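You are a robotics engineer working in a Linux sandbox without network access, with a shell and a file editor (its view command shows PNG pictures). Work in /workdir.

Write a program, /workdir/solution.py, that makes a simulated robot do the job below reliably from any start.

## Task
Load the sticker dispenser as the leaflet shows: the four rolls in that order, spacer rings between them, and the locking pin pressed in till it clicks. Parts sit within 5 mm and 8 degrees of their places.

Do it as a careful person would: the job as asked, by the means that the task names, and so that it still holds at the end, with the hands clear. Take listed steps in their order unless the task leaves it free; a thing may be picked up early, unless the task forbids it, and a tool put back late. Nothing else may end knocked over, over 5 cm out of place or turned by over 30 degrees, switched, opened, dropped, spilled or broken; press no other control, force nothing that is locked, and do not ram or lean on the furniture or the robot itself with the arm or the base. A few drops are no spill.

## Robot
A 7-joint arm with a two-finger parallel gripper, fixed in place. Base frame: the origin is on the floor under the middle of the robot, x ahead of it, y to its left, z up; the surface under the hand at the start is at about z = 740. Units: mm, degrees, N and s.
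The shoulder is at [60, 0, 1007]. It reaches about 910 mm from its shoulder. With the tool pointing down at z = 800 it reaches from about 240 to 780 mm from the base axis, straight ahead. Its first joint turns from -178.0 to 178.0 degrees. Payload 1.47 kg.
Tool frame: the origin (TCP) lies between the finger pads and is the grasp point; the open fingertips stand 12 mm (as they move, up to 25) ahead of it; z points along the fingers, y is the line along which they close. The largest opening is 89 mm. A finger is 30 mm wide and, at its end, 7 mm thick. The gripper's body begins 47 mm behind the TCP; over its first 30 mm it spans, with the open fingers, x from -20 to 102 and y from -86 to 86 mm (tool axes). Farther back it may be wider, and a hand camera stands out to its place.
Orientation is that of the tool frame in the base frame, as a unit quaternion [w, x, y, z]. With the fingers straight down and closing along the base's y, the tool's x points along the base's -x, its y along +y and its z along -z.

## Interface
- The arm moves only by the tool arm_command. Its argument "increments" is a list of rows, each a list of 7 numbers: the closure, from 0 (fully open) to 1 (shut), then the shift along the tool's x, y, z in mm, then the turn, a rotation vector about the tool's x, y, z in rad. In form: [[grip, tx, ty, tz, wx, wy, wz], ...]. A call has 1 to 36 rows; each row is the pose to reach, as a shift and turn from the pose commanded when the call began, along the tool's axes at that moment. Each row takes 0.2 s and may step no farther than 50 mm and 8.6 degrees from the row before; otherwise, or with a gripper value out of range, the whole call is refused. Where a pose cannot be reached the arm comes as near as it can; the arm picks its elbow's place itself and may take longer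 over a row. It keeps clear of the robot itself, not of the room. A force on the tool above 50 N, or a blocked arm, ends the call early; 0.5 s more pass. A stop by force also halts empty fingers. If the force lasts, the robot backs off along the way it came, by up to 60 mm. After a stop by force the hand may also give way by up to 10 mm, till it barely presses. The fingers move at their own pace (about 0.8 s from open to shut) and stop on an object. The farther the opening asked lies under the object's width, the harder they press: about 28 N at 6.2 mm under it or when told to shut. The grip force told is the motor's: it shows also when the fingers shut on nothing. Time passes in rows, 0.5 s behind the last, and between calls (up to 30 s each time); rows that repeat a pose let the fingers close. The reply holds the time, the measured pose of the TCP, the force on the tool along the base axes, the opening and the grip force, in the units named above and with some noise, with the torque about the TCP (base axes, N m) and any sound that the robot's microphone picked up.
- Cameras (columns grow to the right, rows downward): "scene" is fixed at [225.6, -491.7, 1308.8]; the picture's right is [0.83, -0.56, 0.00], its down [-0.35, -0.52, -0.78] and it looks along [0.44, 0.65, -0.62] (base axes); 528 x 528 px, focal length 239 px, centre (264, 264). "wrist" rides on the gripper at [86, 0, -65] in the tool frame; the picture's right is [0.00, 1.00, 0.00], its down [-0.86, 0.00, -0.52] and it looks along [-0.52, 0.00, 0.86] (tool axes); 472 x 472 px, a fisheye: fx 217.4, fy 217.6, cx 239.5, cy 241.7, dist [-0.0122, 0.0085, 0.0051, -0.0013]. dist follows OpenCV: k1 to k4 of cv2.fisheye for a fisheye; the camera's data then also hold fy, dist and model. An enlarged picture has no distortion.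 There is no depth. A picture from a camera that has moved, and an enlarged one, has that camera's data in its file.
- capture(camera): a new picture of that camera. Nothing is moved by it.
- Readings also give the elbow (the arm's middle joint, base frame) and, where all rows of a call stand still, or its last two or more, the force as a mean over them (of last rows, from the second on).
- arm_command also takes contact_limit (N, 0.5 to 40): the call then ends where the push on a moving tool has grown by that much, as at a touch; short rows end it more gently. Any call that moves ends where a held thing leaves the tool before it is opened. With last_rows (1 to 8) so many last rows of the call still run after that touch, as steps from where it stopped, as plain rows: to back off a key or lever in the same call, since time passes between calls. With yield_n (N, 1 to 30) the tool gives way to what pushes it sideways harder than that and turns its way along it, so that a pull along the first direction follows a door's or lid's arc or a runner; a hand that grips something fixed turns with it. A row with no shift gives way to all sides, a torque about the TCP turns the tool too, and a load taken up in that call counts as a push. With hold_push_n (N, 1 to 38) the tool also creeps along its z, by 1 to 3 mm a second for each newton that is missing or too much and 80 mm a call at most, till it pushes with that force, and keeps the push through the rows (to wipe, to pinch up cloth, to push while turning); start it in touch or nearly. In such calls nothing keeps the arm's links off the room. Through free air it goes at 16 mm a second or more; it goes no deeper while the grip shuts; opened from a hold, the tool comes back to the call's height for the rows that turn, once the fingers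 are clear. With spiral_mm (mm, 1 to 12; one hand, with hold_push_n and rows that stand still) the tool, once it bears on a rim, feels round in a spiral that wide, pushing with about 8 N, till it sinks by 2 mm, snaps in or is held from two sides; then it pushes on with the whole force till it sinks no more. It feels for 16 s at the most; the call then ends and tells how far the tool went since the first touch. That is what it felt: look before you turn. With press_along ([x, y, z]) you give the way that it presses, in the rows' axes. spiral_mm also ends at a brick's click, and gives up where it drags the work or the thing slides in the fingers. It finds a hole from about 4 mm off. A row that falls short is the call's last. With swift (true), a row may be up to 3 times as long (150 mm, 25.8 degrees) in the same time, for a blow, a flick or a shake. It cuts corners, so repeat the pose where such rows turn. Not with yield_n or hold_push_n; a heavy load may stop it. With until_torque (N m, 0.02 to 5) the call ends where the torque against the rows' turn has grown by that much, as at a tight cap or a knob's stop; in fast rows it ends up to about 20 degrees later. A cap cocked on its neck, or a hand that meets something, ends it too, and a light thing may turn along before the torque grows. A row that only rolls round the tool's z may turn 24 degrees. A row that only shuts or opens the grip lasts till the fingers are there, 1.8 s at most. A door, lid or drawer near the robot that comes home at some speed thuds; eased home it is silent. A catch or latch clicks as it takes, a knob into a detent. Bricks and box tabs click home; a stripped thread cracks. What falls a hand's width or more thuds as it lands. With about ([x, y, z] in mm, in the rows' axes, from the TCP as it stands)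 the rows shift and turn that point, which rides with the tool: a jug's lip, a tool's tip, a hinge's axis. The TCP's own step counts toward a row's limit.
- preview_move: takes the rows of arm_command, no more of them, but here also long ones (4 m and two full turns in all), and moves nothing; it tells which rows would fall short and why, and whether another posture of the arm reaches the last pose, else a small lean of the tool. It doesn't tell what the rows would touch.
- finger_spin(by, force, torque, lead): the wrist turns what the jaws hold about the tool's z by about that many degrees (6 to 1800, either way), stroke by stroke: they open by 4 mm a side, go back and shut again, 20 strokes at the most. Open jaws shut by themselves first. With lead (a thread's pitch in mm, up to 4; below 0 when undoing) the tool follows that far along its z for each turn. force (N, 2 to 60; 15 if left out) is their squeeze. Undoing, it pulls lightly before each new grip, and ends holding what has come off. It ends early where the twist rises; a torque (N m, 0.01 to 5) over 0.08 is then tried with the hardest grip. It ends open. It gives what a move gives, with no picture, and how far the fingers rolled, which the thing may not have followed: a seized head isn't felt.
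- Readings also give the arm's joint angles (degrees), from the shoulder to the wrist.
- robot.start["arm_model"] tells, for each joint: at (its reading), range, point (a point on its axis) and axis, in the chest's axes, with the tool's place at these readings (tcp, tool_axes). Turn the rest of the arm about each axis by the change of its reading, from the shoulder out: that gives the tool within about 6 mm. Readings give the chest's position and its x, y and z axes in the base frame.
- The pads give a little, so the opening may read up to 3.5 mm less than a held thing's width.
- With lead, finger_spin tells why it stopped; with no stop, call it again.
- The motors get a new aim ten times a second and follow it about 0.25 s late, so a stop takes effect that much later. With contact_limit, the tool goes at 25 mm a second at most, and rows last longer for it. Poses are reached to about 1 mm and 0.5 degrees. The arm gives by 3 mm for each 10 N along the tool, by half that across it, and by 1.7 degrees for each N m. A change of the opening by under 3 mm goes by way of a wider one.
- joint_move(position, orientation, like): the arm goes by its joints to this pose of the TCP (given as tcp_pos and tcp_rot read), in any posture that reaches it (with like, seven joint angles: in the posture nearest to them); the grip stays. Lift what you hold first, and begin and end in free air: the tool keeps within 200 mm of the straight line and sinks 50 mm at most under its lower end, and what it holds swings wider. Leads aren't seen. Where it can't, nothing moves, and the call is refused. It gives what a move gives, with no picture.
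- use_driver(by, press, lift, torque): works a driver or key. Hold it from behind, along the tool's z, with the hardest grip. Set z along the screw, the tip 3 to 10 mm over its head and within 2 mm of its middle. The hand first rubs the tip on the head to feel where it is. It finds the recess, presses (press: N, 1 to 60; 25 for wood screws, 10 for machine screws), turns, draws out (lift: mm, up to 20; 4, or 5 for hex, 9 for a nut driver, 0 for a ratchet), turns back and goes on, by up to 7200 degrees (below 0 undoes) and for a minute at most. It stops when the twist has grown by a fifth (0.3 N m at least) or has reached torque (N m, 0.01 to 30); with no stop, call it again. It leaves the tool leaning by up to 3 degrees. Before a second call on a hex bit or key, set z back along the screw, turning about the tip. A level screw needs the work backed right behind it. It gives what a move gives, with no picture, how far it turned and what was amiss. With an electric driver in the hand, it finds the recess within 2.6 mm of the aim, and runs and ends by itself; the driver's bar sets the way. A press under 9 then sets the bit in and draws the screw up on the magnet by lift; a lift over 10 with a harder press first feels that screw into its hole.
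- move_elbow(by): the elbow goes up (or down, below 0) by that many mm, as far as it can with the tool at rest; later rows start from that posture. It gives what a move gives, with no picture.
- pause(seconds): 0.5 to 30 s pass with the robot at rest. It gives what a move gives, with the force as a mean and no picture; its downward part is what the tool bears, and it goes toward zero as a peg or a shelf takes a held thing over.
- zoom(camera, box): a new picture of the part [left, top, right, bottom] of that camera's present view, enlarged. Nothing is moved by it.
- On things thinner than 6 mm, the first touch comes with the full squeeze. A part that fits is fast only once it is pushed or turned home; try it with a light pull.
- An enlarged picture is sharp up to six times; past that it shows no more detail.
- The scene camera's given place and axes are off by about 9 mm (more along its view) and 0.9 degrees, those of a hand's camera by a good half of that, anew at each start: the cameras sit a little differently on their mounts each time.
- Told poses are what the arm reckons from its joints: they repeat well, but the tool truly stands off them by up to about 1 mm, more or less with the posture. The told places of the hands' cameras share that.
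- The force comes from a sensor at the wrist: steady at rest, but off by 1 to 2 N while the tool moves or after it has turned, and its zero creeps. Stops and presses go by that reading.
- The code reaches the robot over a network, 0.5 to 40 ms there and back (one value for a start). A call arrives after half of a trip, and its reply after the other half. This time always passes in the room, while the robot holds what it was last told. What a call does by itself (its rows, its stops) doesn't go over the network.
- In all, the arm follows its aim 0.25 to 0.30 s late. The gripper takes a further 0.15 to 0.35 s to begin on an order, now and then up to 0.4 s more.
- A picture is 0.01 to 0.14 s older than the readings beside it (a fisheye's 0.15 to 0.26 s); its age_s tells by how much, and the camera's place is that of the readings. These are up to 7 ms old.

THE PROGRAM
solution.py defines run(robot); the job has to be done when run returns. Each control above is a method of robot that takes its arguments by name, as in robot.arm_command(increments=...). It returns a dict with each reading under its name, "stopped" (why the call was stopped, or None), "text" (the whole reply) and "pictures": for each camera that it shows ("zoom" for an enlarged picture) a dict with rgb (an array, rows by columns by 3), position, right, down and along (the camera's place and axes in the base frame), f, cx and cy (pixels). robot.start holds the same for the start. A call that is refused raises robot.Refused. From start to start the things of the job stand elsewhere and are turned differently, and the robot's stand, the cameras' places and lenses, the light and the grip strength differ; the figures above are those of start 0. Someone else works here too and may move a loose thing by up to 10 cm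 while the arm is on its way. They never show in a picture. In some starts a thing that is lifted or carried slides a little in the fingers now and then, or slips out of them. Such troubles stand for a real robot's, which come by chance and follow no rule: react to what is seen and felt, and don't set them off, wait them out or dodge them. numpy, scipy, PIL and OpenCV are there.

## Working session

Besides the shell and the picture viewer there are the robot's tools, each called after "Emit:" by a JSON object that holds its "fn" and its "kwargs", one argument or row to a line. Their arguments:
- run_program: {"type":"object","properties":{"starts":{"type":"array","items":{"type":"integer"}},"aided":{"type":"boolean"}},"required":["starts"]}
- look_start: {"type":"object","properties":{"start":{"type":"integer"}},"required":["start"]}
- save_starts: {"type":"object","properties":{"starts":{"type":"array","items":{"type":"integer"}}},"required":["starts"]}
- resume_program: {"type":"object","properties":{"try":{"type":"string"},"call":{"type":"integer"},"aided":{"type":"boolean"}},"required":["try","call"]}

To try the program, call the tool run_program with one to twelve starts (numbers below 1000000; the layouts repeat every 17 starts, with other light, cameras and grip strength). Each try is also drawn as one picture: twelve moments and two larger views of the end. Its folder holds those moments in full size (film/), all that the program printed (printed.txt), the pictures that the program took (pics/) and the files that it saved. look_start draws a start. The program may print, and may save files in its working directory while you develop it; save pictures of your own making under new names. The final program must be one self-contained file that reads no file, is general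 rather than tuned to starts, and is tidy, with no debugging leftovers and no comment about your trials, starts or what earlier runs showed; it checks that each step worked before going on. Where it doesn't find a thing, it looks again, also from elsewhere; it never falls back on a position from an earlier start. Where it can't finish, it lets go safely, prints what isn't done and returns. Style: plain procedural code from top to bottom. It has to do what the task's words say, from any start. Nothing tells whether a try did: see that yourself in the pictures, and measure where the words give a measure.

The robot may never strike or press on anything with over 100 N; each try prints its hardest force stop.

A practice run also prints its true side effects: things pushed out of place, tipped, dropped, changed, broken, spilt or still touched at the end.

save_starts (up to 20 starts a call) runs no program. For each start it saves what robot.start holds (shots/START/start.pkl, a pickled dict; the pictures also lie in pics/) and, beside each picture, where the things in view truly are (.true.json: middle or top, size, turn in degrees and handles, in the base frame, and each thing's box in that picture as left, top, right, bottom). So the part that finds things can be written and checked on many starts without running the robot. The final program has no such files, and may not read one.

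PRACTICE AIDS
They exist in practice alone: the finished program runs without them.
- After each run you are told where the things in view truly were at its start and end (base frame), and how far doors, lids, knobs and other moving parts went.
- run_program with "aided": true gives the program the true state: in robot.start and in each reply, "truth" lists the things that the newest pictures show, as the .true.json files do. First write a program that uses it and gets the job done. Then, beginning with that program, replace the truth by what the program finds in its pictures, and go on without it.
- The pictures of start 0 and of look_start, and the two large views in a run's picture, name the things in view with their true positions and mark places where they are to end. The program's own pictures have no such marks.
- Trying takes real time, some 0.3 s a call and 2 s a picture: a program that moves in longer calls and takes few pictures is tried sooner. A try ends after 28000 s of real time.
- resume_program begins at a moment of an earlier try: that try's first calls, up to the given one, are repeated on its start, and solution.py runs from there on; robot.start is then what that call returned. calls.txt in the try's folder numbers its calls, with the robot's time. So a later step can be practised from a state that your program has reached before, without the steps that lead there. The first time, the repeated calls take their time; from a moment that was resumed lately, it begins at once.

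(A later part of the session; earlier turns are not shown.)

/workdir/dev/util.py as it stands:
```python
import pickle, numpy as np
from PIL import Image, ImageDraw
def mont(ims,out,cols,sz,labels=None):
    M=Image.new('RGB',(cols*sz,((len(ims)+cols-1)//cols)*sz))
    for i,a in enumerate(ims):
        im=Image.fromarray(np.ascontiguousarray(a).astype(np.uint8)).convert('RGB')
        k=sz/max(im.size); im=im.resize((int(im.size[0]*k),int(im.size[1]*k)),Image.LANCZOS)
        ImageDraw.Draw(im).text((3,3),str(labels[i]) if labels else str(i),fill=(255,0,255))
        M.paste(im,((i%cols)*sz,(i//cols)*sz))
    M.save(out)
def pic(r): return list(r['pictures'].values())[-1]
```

View /tmp/a.png

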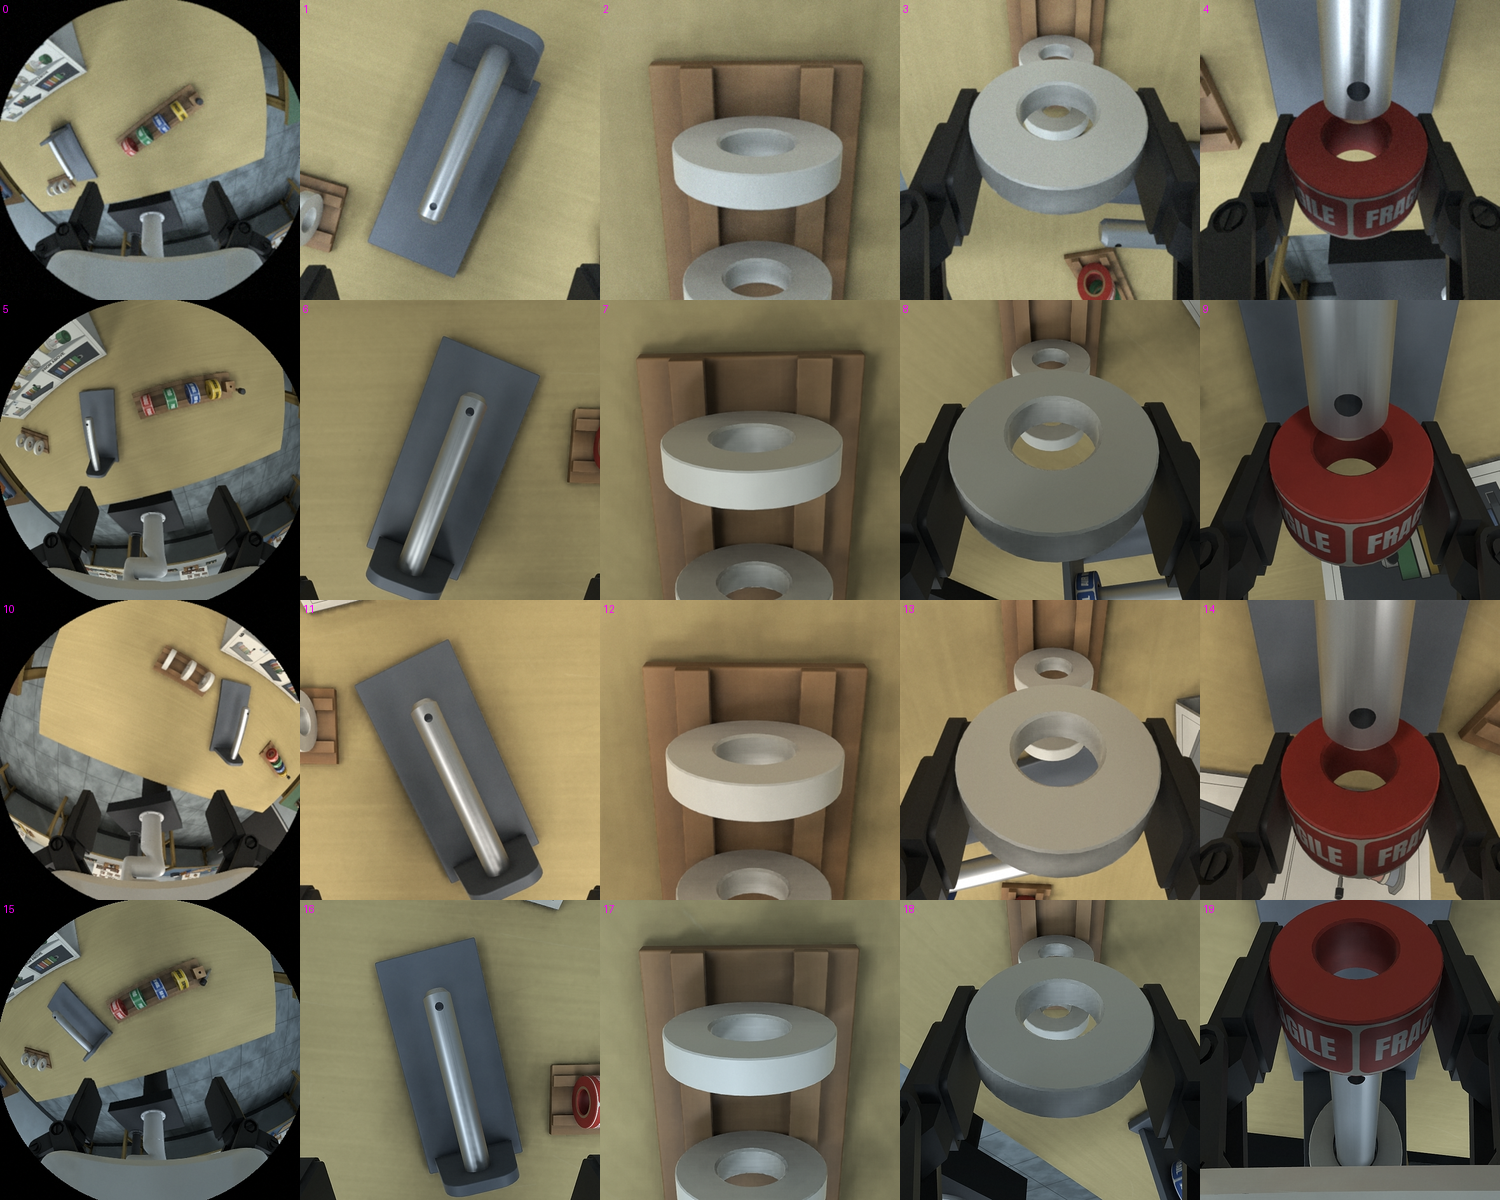

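```bash
mkdir -p /workdir/src; cd /workdir/src
cat > p1_shapes.py <<'EOF'
"""Load the sticker dispenser: rolls and spacer rings in the leaflet's order, then the locking pin.

Everything is found with the wrist camera, by fitting the known shapes to its pictures.
Lengths are in mm, angles in degrees, poses are 4 x 4 matrices in the base frame.
"""
from itertools import permutations, product

import cv2
import numpy as np
from scipy.spatial import ConvexHull
from scipy.spatial.transform import Rotation

X, Y, Z = np.eye(3)
ROLLS = ("red", "green", "blue", "yellow")

# The dispenser: origin under the middle of its plate, x along the rod to its tip.
ROD_HEIGHT, ROD_RADIUS = 75.0, 12.0
ROD_ROOT, ROD_HOLE, ROD_TIP = -102.0, 41.0, 57.0
# The pin: origin in the middle of its head, x along it to its tip.
HEAD_HALF, HEAD_RADIUS, PIN_COLLAR, PIN_TIP = 10.0, 9.0, 26.0, 53.0
# The leaflet: origin in the middle of its lower edge, x to the reader's right, y away from the reader.
SHEET_UP = np.array([0.0, np.sin(np.radians(25)), np.cos(np.radians(25))])

arm = {}    # the robot, its last readings and the pose last commanded
world = {}  # what has been found out so far


class Trouble(Exception):
    """A step cannot be finished."""


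# ---------------------------------------------------------------- poses

def unit(v):
    return v / np.linalg.norm(v, axis=-1, keepdims=True)


def heading(angle):
    return np.array([np.cos(np.radians(angle)), np.sin(np.radians(angle)), 0.0])


def bearing(v):
    return np.degrees(np.arctan2(v[1], v[0]))


def wrap(angle):
    return (angle + 180) % 360 - 180


def turn(degrees):
    """The rotation for a rotation vector given in degrees."""
    return Rotation.from_rotvec(degrees, degrees=True).as_matrix()


def turn_of(rotation):
    return Rotation.from_matrix(rotation).as_rotvec(degrees=True)


def angle_between(a, b):
    return np.degrees(np.arccos(np.clip(unit(a) @ unit(b), -1, 1)))


def turn_onto(a, b):
    """The shortest rotation that takes direction a to direction b."""
    axis = np.cross(a, b)
    return turn(axis / (np.linalg.norm(axis) + 1e-12) * angle_between(a, b))


def frame(rotation=np.eye(3), place=(0, 0, 0)):
    pose = np.eye(4)
    pose[:3, :3], pose[:3, 3] = rotation, place
    return pose


def along(axis, place):
    """A pose whose x runs along the axis and whose y is level."""
    return frame(turn(Z * bearing(axis)) @ turn(Y * (angle_between(axis, Z) - 90)), place)


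def shifted(pose, by):
    return frame(pose[:3, :3], pose[:3, 3] + by)


def apply(pose, points):
    return np.asarray(points, float) @ pose[:3, :3].T + pose[:3, 3]


def inverse(pose):
    return frame(pose[:3, :3].T, -pose[:3, 3] @ pose[:3, :3])


def distance(a, b):
    return np.linalg.norm(a[:3, 3] - b[:3, 3])


# ---------------------------------------------------------------- shapes, made of convex solids

def box(xs, ys, zs):
    return np.array(list(product(xs, ys, zs)), float)


def lathe(profile, height=0.0, sides=40):
    """The corners of a body turned about x, from pairs of x and radius."""
    angles = np.arange(sides) * 2 * np.pi / sides
    return np.array([[x, r * np.cos(a), height + r * np.sin(a)] for x, r in profile for a in angles])


def curve(points, normals):
    """A closed line on a surface, as edge samples: point, direction and the normals on its two sides."""
    directions = unit(np.roll(points, -1, 0) - np.roll(points, 1, 0))
    normals = np.broadcast_to(normals, points.shape)
    return np.stack([points, directions, normals, normals], 1)


def make_shape(solids, curves=(), spacing=4.0):
    """Faces and edge samples of a thing, from pairs of corner points and colour."""
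    faces, edges, colours = [], [], []
    for corners, colour in solids:
        hull = ConvexHull(corners)
        faces.append(np.unique(hull.equations.round(5), axis=0))
        for i, k in product(range(len(hull.simplices)), range(3)):
            j = hull.neighbors[i, k]
            first, second = hull.equations[i, :3], hull.equations[j, :3]
            if j > i and first @ second < 0.99999:
                a, b = corners[np.delete(hull.simplices[i], k)]
                count = max(1, round(np.linalg.norm(b - a) / spacing))
                edges += [[a + (b - a) * (s + 0.5) / count, unit(b - a), first, second] for s in range(count)]
                colours += [colour] * count
    for samples in curves:
        edges += list(samples)
        colours += [""] * len(samples)
    return {"faces": faces, "edges": np.array(edges), "colours": np.array(colours)}


def disc_shape(radius, half, bore, colour):
    bores = [curve(lathe([(side * half, bore)], sides=28), side * X) for side in (-1, 1)]
    shape = make_shape([(lathe([(-half, radius), (half, radius)], sides=48), colour)], bores, 3.0)
    return shape | {"radius": radius, "half": half}


def dispenser_shape():
    corner = [(14 + 20 * np.cos(a), 89 + 20 * np.sin(a)) for a in np.radians(np.arange(10, 91, 20))]
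    upright = np.array([[x, side * y, z] for x in (ROD_ROOT - 10, ROD_ROOT) for side in (-1, 1)
                        for y, z in corner + [(45, 12)]])
    rod = lathe([(ROD_ROOT, ROD_RADIUS), (ROD_TIP - 5, ROD_RADIUS), (ROD_TIP, 8)], ROD_HEIGHT, 32)
    rim = np.array([3.3 * heading(a) for a in range(0, 360, 15)])
    rim[:, 2] = np.sqrt(ROD_RADIUS ** 2 - rim[:, 1] ** 2)
    hole = curve(rim + [ROD_HOLE, 0, ROD_HEIGHT], unit(rim * [0, 1, 1]))
    return make_shape([(box((-119.6, 119.6), (-54.6, 54.6), (0, 11.6)), "grey"), (upright, "grey"), (rod, "")], [hole])


def leaflet_shape():
    def patch(left, right, low, high, front):
        return np.array([x * X + v * SHEET_UP + y * Y for x, v, y in box((left, right), (low, high), (front, 0.5))])
    return make_shape([(patch(-210, 210, 0, 292, 0), "white"), (patch(56, 196, 14.5, 80, -0.1), "dark")], spacing=10)


def cradle_shape():
    parts = [box((-145, 145), (-40, 40), (0, 8)), box((112, 142), (-15, 15), (8, 38)),
             box((-145, 104), (13, 26), (8, 13)), box((-145, 104), (-26, -13), (8, 13))]
    return make_shape([(part, "wood") for part in parts])


def pin_shape():
    head = lathe([(-HEAD_HALF, 7.5), (1.5 - HEAD_HALF, HEAD_RADIUS), (HEAD_HALF, HEAD_RADIUS)], sides=24)
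    collar = lathe([(HEAD_HALF, 5), (PIN_COLLAR, 5)], sides=20)
    shaft = lathe([(PIN_COLLAR, 3), (PIN_TIP - 3, 3), (PIN_TIP, 1.5)], sides=16)
    return make_shape([(head, "black"), (collar, ""), (shaft, "")], spacing=1.5)


def tip_reach(opening):
    """How far the fingertips stand ahead of the TCP: they swing on links."""
    return np.sqrt(55 ** 2 - (opening / 2 - 8.9) ** 2) - 30


def hand_corners(opening):
    """The hand's solids in the tool frame: the fingers first, the camera last."""
    tip, inner = tip_reach(opening), opening / 2
    knuckle = min(inner + 52, 86)
    finger = [np.vstack([box((-15, 15), (inner, inner + 7), (tip - 41, tip - 3)),
                         box((-12, 12), (inner, inner + 7), (tip,))]),
              box((-11, 11), (inner + 7, inner + 14), (tip - 45, tip - 10)),
              np.array([[x, y, z] for x in (-13, 13) for y, z in [(inner + 3, tip - 41), (inner + 19, tip - 40),
                        (knuckle, tip - 66), (knuckle, tip - 80), (12, -50)]])]
    body = np.vstack([box((-25, 25), (-53, 53), (-47,)), box((-40, 40), (-57, 57), (-150, -250))])
    return (finger + [part * [1, -1, 1] for part in finger]
            + [body, box((-55, -28), (-16, 16), (-120, -76)), box((62, 104), (-22, 22), (-95, -47))])


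def placed(faces, pose):
    """The solids' faces, moved to a pose."""
    return [planes @ inverse(pose) for planes in faces]


SHAPES = {colour: disc_shape(27.0, 12.5, 13.2, colour) for colour in ROLLS} | {
    "ring": disc_shape(29.0, 6.0, 13.8, "white"), "dispenser": dispenser_shape(), "leaflet": leaflet_shape(),
    "cradle": cradle_shape(), "pin": pin_shape()}


EOF
cat > p2_vision.py <<'EOF'
# ---------------------------------------------------------------- pictures

def camera_pose(picture):
    axes = np.column_stack([picture["right"], picture["down"], picture["along"]])
    return frame(Rotation.from_matrix(axes).as_matrix(), picture["position"])


def make_view(picture, opening):
    """A wrist picture with its lens, the tool's pose, and the hand as something that hides things."""
    tool = camera_pose(picture) @ inverse(world["told mount"])
    hand = [ConvexHull(corners).equations for corners in hand_corners(opening)[:-2]]
    lens = {key: picture[key] for key in ("f", "fy", "cx", "cy", "dist") if key in picture}
    image = cv2.GaussianBlur(picture["rgb"].astype(np.float32), (0, 0), 0.9)
    return lens | {"tool": tool, "hand": placed(hand, tool), "image": image, "layers": {}}


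def camera_of(view):
    return view["tool"] @ world["mount"]


def project(view, points, camera=None):
    local = apply(inverse(camera_of(view) if camera is None else camera), points)
    if view.get("dist") is None:
        flat = local[..., :2] / np.maximum(local[..., 2:], 1e-3)
    else:
        off_axis = np.linalg.norm(local[..., :2], axis=-1, keepdims=True) + 1e-9
        angle = np.arctan2(off_axis, local[..., 2:])
        bent = angle * (1 + sum(k * angle ** (2 * i + 2) for i, k in enumerate(view["dist"])))
        flat = local[..., :2] / off_axis * np.where(angle < 1.5, bent, 9)
    return flat * [view["f"], view.get("fy", view["f"])] + [view["cx"] - 0.5, view["cy"] - 0.5]


def in_picture(view, pixels):
    inside = ((pixels > 2) & (pixels < np.array(view["image"].shape[1::-1]) - 3)).all(-1)
    if view.get("dist") is not None:
        inside &= np.linalg.norm(pixels - [view["cx"], view["cy"]], axis=-1) < 1.06 * view["f"]
    return inside


def pixels_per_mm(view, point):
    return view["f"] / np.linalg.norm(point - camera_of(view)[:3, 3])


def sample(image, pixels):
    grid = np.clip(pixels, -5, 5000).astype(np.float32).reshape(-1, pixels.shape[-2], 2)
    values = cv2.remap(image, grid, None, cv2.INTER_LINEAR, borderMode=cv2.BORDER_REPLICATE)
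    return values.reshape(pixels.shape[:-1] + image.shape[2:])


def tints(colours):
    """Redness, blueness and brightness as logarithms, measured from the table's colour."""
    red, green, blue = np.moveaxis(np.log((colours + 8) / (world["table colour"] + 8)), -1, 0)
    return red - green, blue - green, (red + green + blue) / 3


def learn_table_colour(image):
    """The table's colour stands for the light and the camera's colour cast."""
    colours = image.reshape(-1, 3) + 1
    redness, yellowness = np.log(colours[:, 0] / colours[:, 1]), np.log(colours[:, 1] / colours[:, 2])
    tan = (yellowness > 0.2) & (yellowness < 0.85) & (redness > -0.12) & (redness < 0.3) & (colours[:, 1] > 60)
    world["table colour"] = np.median(colours[tan], 0)


def colour_mask(image, colour):
    """How surely each pixel has the colour, from 0 to 1."""
    red, blue, light = tints(image)
    neutral = np.minimum.reduce([blue - 0.17, 0.85 - blue, red + 0.42, 0.04 - red])
    margins = {
        "red": [red - 0.45],
        "green": [-0.42 - red, 0.45 - blue],
        "blue": [blue - 0.72, -0.3 - red],
        "yellow": [-0.3 - blue, 0.3 - red],
        "wood": [red - 0.08, 0.45 - red, blue + 0.25, 0.3 - blue],
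        "table": [0.09 - abs(red), 0.14 - abs(blue), light + 0.6],
        "white": [neutral, light + 0.25],
        "grey": [neutral, light + 1.1],
        "dark": [neutral, -0.3 - light],
        "black": [blue - 0.1, 0.85 - blue, red + 0.42, 0.15 - red, -0.3 - light],
    }[colour]
    return np.clip(np.minimum.reduce(margins) / 0.1 + 0.5, 0, 1).astype(np.float32)


def layer(view, colour, blur=0.0):
    """A colour's mask, or without a colour the picture itself, blurred by about that many pixels."""
    key = colour, round(2 * np.log2(blur + 0.5))
    if key not in view["layers"]:
        plain = colour_mask(view["image"], colour) if colour else view["image"]
        view["layers"][key] = cv2.GaussianBlur(plain, (0, 0), 2 ** (key[1] / 2))
    return view["layers"][key]


def hidden(points, eye, solids, skin=0.4):
    """Which points lie behind one of the solids, seen from the eye."""
    behind = np.zeros(len(points), bool)
    for planes in solids:
        height = points @ planes[:, :3].T + planes[:, 3] + skin
        rise = (eye - points) @ planes[:, :3].T + 1e-9
        crossing = -height / rise
        behind |= np.where(rise < 0, crossing, 0).max(1, initial=0) < np.where(rise > 0, crossing, 1).min(1, initial=1)
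    return behind


def outline(shape, pose, view, others, most=500):
    """The shape's edges that the view should show.

    Gives their points, the directions across them (outward at a silhouette), the colours inside the
    silhouettes, and the share of the edges that is in plain view.
    """
    eye = camera_of(view)[:3, 3]
    own_eye = apply(inverse(pose), eye)
    points, directions, first, second = np.moveaxis(shape["edges"], 1, 0)
    sight = unit(own_eye - points)
    a, b, bend = (first * sight).sum(1), (second * sight).sum(1), (first * second).sum(1)
    silhouette = a * b < 0
    chosen = np.flatnonzero(silhouette | ((np.minimum(a, b) > 0.25) & ((bend < 0.85) | (bend > 0.99999))))
    chosen = chosen[np.unique(np.linspace(0, len(chosen) - 1, most).astype(int))]
    chosen = chosen[~hidden(points[chosen], own_eye, shape["faces"])]
    across = unit(np.cross(directions[chosen], sight[chosen]) + 1e-9)
    across *= np.where((across * (first + second)[chosen]).sum(1) < 0, -1, 1)[:, None]
    points = apply(pose, points[chosen])
    seen = in_picture(view, project(view, points)) & ~hidden(points, eye, view["hand"] + list(others), -0.7)
    colours = np.where(silhouette[chosen], shape["colours"][chosen], "")
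    return points[seen], across[seen] @ pose[:3, :3].T, colours[seen], seen.sum() / max(len(seen), 1)


def rate(shape, pose, shifts, views, blur, others):
    """For each shift of the pose: how well do colour borders and edges follow the shape's outline?"""
    scores = np.zeros(len(shifts))
    for view in views:
        points, across, colours, share = outline(shape, pose, view, others, 120)
        if len(points) < 8:
            continue
        pixels = 0.6 * blur * pixels_per_mm(view, pose[:3, 3])
        inner, outer = (project(view, points + side * blur * across + shifts[:, None]) for side in (-1, 1))
        image = layer(view, "", pixels)
        fits = 0.4 * np.minimum(np.linalg.norm(sample(image, inner) - sample(image, outer), axis=-1) / 40, 1)
        for colour in set(colours) - {""}:
            mask, these = layer(view, colour, pixels), colours == colour
            fits[:, these] += sample(mask, inner[:, these]) - sample(mask, outer[:, these])
        scores += (fits * in_picture(view, outer)).mean(1) * min(1, share / 0.6)
    return scores / len(views)


def sweep(shape, poses, spans, step, views, others=(), keep=3):
    """Try each pose on a grid of shifts along the span vectors; give the best few."""
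    ticks = [np.linspace(-1, 1, 2 * int(np.ceil(np.linalg.norm(span) / step)) + 1) for span in spans]
    shifts = np.array(list(product(*ticks))) @ np.array(spans, float)
    rated = []
    for pose in poses:
        scores = rate(shape, pose, shifts, views, step, others)
        rated.append((scores.max(), shifted(pose, shifts[scores.argmax()])))
    return sorted(rated, key=lambda entry: -entry[0])[:keep]


def find_edges(view, points, across, reach):
    """The picture's edge next to each point, within a reach in mm: pixel, normal, strength, offset."""
    pixels = project(view, points)
    normals = unit(project(view, points + 0.1 * across) - pixels)
    width = max(2.0, reach * pixels_per_mm(view, points.mean(0)))
    steps = np.arange(-np.ceil(width) - 1.5, np.ceil(width) + 2, 0.5)
    lines = pixels[:, None] + steps[:, None] * normals[:, None]
    profile = sum(sample(view["image"], lines + k * normals[:, None, ::-1] * [1, -1]) for k in (-2, 0, 2)) / 3
    slope = np.linalg.norm(profile[:, 4:] - profile[:, :-4], axis=2) / 2
    before, middle, after, steps = slope[:, :-2], slope[:, 1:-1], slope[:, 2:], steps[3:-3]
    merit = np.where((middle >= before) & (middle > after), np.sqrt(middle) * np.exp(-(steps / width) ** 2), 0)
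    best = np.arange(len(points)), merit.argmax(1)
    vertex = (before[best] - after[best]) / (2 * (before[best] - 2 * middle[best] + after[best]) - 1e-6)
    offsets = steps[best[1]] + 0.5 * np.clip(vertex, -0.5, 0.5)
    strength = np.clip((middle[best] - 1) / 4, 0, 1) * (merit[best] > 0)
    return pixels + offsets[:, None] * normals, normals, strength, offsets


def support(shape, pose, views, others=()):
    """The share of the shape's expected edges that the pictures do show, from 0 to 1."""
    shares = []
    for view in views:
        points, across, _, share = outline(shape, pose, view, others)
        if len(points) >= 8:
            _, _, strength, offsets = find_edges(view, points, across, 1.0)
            tolerance = max(1.0, 0.6 * pixels_per_mm(view, points.mean(0)))
            shares.append(np.mean(strength * (abs(offsets) < tolerance)) * min(1, share / 0.3))
    return sum(shares) / len(views)


def refine(shape, pose, views, reaches, leeway, others=(), calibrate=False):
    """Pull the shape onto the pictures' edges, looking for them ever nearer.

    leeway is how unsure the pose is: shifts along and turns about the base axes.
    With calibrate, the camera's place on the hand is fitted along with it.
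    """
    leeway = np.array(list(leeway) + ([6, 6, 6, 0.8, 0.8, 0.8] if calibrate else [0] * 6), float)
    free, change, mount = np.flatnonzero(leeway), np.zeros(12), world["mount"]

    def poses(values):
        return (frame(turn(values[3:6]) @ pose[:3, :3], pose[:3, 3] + values[:3]),
                mount @ frame(turn(values[9:]), values[6:9]))

    def errors(values, matches):
        thing, camera = poses(values)
        return np.concatenate([((project(view, apply(thing, own), view["tool"] @ camera) - goal) * normals).sum(1)
                               for view, own, goal, normals in matches])

    for reach in reaches:
        thing, matches, weights, widths = poses(change)[0], [], [], []
        for view in views:
            points, across, _, _ = outline(shape, thing, view, others)
            if len(points) >= 8:
                goal, normals, strength, _ = find_edges(view, points, across, reach)
                scale = pixels_per_mm(view, points.mean(0))
                matches.append((view, apply(inverse(thing), points), goal, normals))
                weights += list(strength / max(1.5, 0.5 * scale) ** 2)
                widths += [0.4 * max(2.0, reach * scale)] * len(points)
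        if not matches:
            break
        now = errors(change, matches)
        slopes = np.column_stack([(errors(change + 0.01 * np.eye(12)[k], matches) - now) / 0.01 for k in free])
        step = np.zeros(len(free))
        for _ in range(5):
            trust = np.array(weights) / (1 + ((now + slopes @ step) / widths) ** 2) ** 2
            step = -np.linalg.solve(slopes.T @ (slopes * trust[:, None]) + np.diag(leeway[free] ** -2),
                                    slopes.T @ (trust * now) + change[free] / leeway[free] ** 2)
        change[free] += step
        world["mount"] = poses(change)[1]
    return poses(change)[0]


def best_fit(shape, guesses, views, reaches, leeway, others=()):
    """Refine each guess; give the best support and its pose."""
    fits = [refine(shape, guess, views, reaches, leeway, others) for guess in guesses]
    return max(((support(shape, fit, views, others), fit) for fit in fits), key=lambda entry: entry[0])


EOF
cat > ../dev/off.py <<'EOF'
# offline helpers: load the sources and logs
import sys,pickle,time,numpy as np
sys.path.insert(0,'/workdir/dev')
from util import mont,pic
import os
for f in sorted(os.listdir('/workdir/src')):
    if f.startswith('p') and f.endswith('.py'): exec(compile(open('/workdir/src/'+f).read(),f,'exec'))
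np.set_printoptions(precision=2,suppress=True,linewidth=170)
def tool_of(r):
    q=r['tcp_rot']; return frame(Rotation.from_quat([*q[1:],q[0]]).as_matrix(),r['tcp_pos'])
def load(run):
    L=pickle.load(open(f'/workdir/runs/{run}/log.pkl','rb')); s=L[0][1]; world.clear()
    world['told mount']=world['mount']=inverse(tool_of(s))@camera_pose(s['pictures']['wrist']); world['table']=740.
    V={}
    for t,r in L[1:]:
        if t=='scene' or 'last' not in r: continue
        v=make_view(pic(r),r['last']['grip_width']); v['truth']=r.get('truth'); v['rgb']=pic(r)['rgb']; V.setdefault(t,[]).append(v)
    learn_table_colour((V.get('survey') or list(V.values())[0])[0]['image'])
    return V
def true_pose(t):
    c=np.array(t['centre']); n=t['name']; R=turn(Z*t['yaw'])
    if 'dispenser' in n or 'cradle' in n: return frame(R,[c[0],c[1],740])
    if 'leaflet' in n: return frame(R,[c[0],c[1],740]-R[:,1]*92)
    if 'pin' in n:
        ax=-(R@turn(X*t['tilt']))[:,2]; return along(ax,c-21.5*ax)
    return frame(turn(Z*(t['yaw']+90)),c)
def kind(t):
    n=t['name']; return {'sticker dispenser':'dispenser','spacer ring':'ring','locking pin':'pin','roll cradle':'cradle','spacer cradle':None}.get(n,n.split()[0])
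def things(v,k): return [true_pose(t) for t in v['truth'] if kind(t)==k]
def draw(v,*items,k=2):
    im=cv2.resize(v['rgb'],None,fx=k,fy=k,interpolation=cv2.INTER_CUBIC)
    for it in items:
        P=outline(SHAPES[it[0]],it[1],v,it[2] if len(it)>2 else ())[0]
        for q in project(v,P): cv2.circle(im,tuple(int(round(x)) for x in ((q+.5)*k-.5)*4),7,(255,0,255),-1,cv2.LINE_AA,2)
    return im
RUNS=['009_start%d'%s for s in (1,2,3,7,9,10,11,15)]
EOF
cd ../dev; cat > t_col.py <<'EOF'
from off import *
rng=np.random.default_rng(0)
ST={}
for run in RUNS:
    V=load(run); D={}
    for v in V['survey']+V['calf']+V['pref']:
        eye=camera_of(v)[:3,3]
        allf={id(t):placed(SHAPES[kind(t)]['faces'],true_pose(t)) for t in v['truth'] if kind(t) and kind(t)!='pin'}
        for t in v['truth']:
            k=kind(t)
            if not k: continue
            T=true_pose(t)
            if k=='dispenser': P=rng.uniform([-90,-45,12],[110,45,12],(200,3))
            elif k=='cradle': P=rng.uniform([-135,-33,14],[100,33,14],(200,3))
            elif k=='leaflet': P=np.array([x*X+u*SHEET_UP-Y for x,u in rng.uniform([120,255],[200,280],(100,2))])
            elif k=='pin':
                if t['tilt']>5 or np.linalg.norm(eye-T[:3,3])>260: continue
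                P=rng.normal(0,1,(30,3))
            else: P=rng.normal(0,1,(60,3))*[1,3,3]+[0,0,22]
            P=apply(T,P); o=sum([f for i,f in allf.items() if i!=id(t) or k=='dispenser'],[]); px=project(v,P)
            ok=in_picture(v,px)&~hidden(P,eye,v['hand']+o,-3 if k!='dispenser' else .3)
            if ok.any(): D.setdefault(k,[]).append(np.stack(tints(sample(v['image'],px[ok])),1))
    for k in D: ST.setdefault(k,[]).append(np.percentile(np.vstack(D[k]),[20,50,80],axis=0))
for k,a in ST.items():
    a=np.array(a); print('%-10s'%k,' | '.join('%s lo %.2f med %.2f..%.2f hi %.2f'%(n,a[:,0,i].min(),a[:,1,i].min(),a[:,1,i].max(),a[:,2,i].max()) for i,n in enumerate(('red','blue','light'))))
EOF
time python3 t_col.py
```

```text
dispenser  red lo -0.16 med -0.15..-0.14 hi -0.13 | blue lo 0.36 med 0.37..0.38 hi 0.39 | light lo -0.71 med -0.57..-0.44 hi -0.27
ring       red lo -0.09 med -0.08..-0.06 hi -0.03 | blue lo 0.18 med 0.22..0.28 hi 0.29 | light lo -0.23 med -0.09..0.26 hi 0.38
blue       red lo -0.30 med -0.25..-0.19 hi -0.05 | blue lo 0.20 med 0.48..0.60 hi 0.68 | light lo -0.94 med -0.74..-0.09 hi 0.08
red        red lo 0.15 med 0.35..0.54 hi 0.72 | blue lo 0.06 med 0.14..0.26 hi 0.28 | light lo -0.95 med -0.68..-0.06 hi 0.15
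yellow     red lo 0.01 med 0.03..0.07 hi 0.12 | blue lo -0.61 med -0.40..-0.26 hi -0.09 | light lo -0.69 med -0.48..-0.06 hi 0.04
green      red lo -0.72 med -0.45..-0.37 hi -0.25 | blue lo -0.06 med -0.02..0.08 hi 0.12 | light lo -0.97 med -0.80..-0.25 hi -0.01
cradle     red lo 0.09 med 0.12..0.13 hi 0.15 | blue lo -0.02 med 0.03..0.05 hi 0.08 | light lo -1.07 med -0.76..-0.30 hi -0.13
pin        red lo -0.14 med -0.13..0.02 hi 0.05 | blue lo 0.05 med 0.09..0.34 hi 0.35 | light lo -1.16 med -1.12..-0.81 hi -0.54
real	0m2.770s
user	0m2.114s
sys	0m0.685s
```

```bash
cd /workdir; ls -la . src dev runs
```

```text
.:
total 48
drwxr-xr-x  8 agent agent 4096 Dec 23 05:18 .
drwxr-xr-x 22 root  root  4096 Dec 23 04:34 ..
drwxr-xr-x  2 agent agent 4096 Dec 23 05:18 dev
drwxr-xr-x  2 agent agent 4096 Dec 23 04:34 pics
drwxr-xr-x 29 agent agent 4096 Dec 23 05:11 runs
drwxr-xr-x 19 agent agent 4096 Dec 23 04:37 shots
-rw-r--r--  1 agent agent 4439 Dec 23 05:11 solution.py
drwxr-xr-x  2 agent agent 4096 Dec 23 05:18 src
drwxr-xr-x  3 agent agent 4096 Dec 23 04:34 start0

dev:
total 56
drwxr-xr-x 2 agent agent 4096 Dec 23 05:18 .
drwxr-xr-x 8 agent agent 4096 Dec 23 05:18 ..
-rw-r--r-- 1 agent agent  777 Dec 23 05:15 col.py
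-rw-r--r-- 1 agent agent 6145 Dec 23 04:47 geo.py
-rw-r--r-- 1 agent agent  737 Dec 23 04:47 geo1.py
-rw-r--r-- 1 agent agent 2737 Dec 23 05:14 geo2.py
-rw-r--r-- 1 agent agent 3011 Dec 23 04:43 lib0.py
-rw-r--r-- 1 agent agent  571 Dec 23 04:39 mont.py
-rw-r--r-- 1 agent agent 1965 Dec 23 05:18 off.py
-rw-r--r-- 1 agent agent  659 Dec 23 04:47 par1.pkl
-rw-r--r-- 1 agent agent 1476 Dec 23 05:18 t_col.py
-rw-r--r-- 1 agent agent  822 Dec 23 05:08 trouble.py
-rw-r--r-- 1 agent agent  577 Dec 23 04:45 util.py

runs:
total 116
drwxr-xr-x 29 agent agent 4096 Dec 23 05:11 .
drwxr-xr-x  8 agent agent 4096 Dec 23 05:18 ..
drwxr-xr-x  3 agent agent 4096 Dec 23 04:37 002_start1
drwxr-xr-x  4 agent agent 4096 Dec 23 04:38 003_start0
drwxr-xr-x  4 agent agent 4096 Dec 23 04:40 004_start1
drwxr-xr-x  4 agent agent 4096 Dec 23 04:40 004_start10
drwxr-xr-x  4 agent agent 4096 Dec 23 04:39 004_start11
drwxr-xr-x  4 agent agent 4096 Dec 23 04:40 004_start12
drwxr-xr-x  4 agent agent 4096 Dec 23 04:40 004_start14
drwxr-xr-x  4 agent agent 4096 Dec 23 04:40 004_start15
drwxr-xr-x  4 agent agent 4096 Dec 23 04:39 004_start18
drwxr-xr-x  4 agent agent 4096 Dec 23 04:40 004_start20
drwxr-xr-x  4 agent agent 4096 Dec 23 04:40 004_start24
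drwxr-xr-x  4 agent agent 4096 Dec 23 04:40 004_start3
drwxr-xr-x  4 agent agent 4096 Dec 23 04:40 004_start7
drwxr-xr-x  4 agent agent 4096 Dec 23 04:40 004_start9
drwxr-xr-x  4 agent agent 4096 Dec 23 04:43 005_start0
drwxr-xr-x  4 agent agent 4096 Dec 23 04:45 006_start0
drwxr-xr-x  4 agent agent 4096 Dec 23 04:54 007_start0
drwxr-xr-x  4 agent agent 4096 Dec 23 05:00 008_start0
drwxr-xr-x  4 agent agent 4096 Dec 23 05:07 009_start1
drwxr-xr-x  4 agent agent 4096 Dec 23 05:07 009_start10
drwxr-xr-x  4 agent agent 4096 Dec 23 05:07 009_start11
drwxr-xr-x  4 agent agent 4096 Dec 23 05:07 009_start15
drwxr-xr-x  4 agent agent 4096 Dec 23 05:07 009_start2
drwxr-xr-x  4 agent agent 4096 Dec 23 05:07 009_start3
drwxr-xr-x  4 agent agent 4096 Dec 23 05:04 009_start7
drwxr-xr-x  4 agent agent 4096 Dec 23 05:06 009_start9
drwxr-xr-x  4 agent agent 4096 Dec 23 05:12 010_start0

src:
total 28
drwxr-xr-x 2 agent agent  4096 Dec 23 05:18 .
drwxr-xr-x 8 agent agent  4096 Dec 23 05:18 ..
-rw-r--r-- 1 agent agent  7792 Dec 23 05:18 p1_shapes.py
-rw-r--r-- 1 agent agent 11705 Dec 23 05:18 p2_vision.py
```

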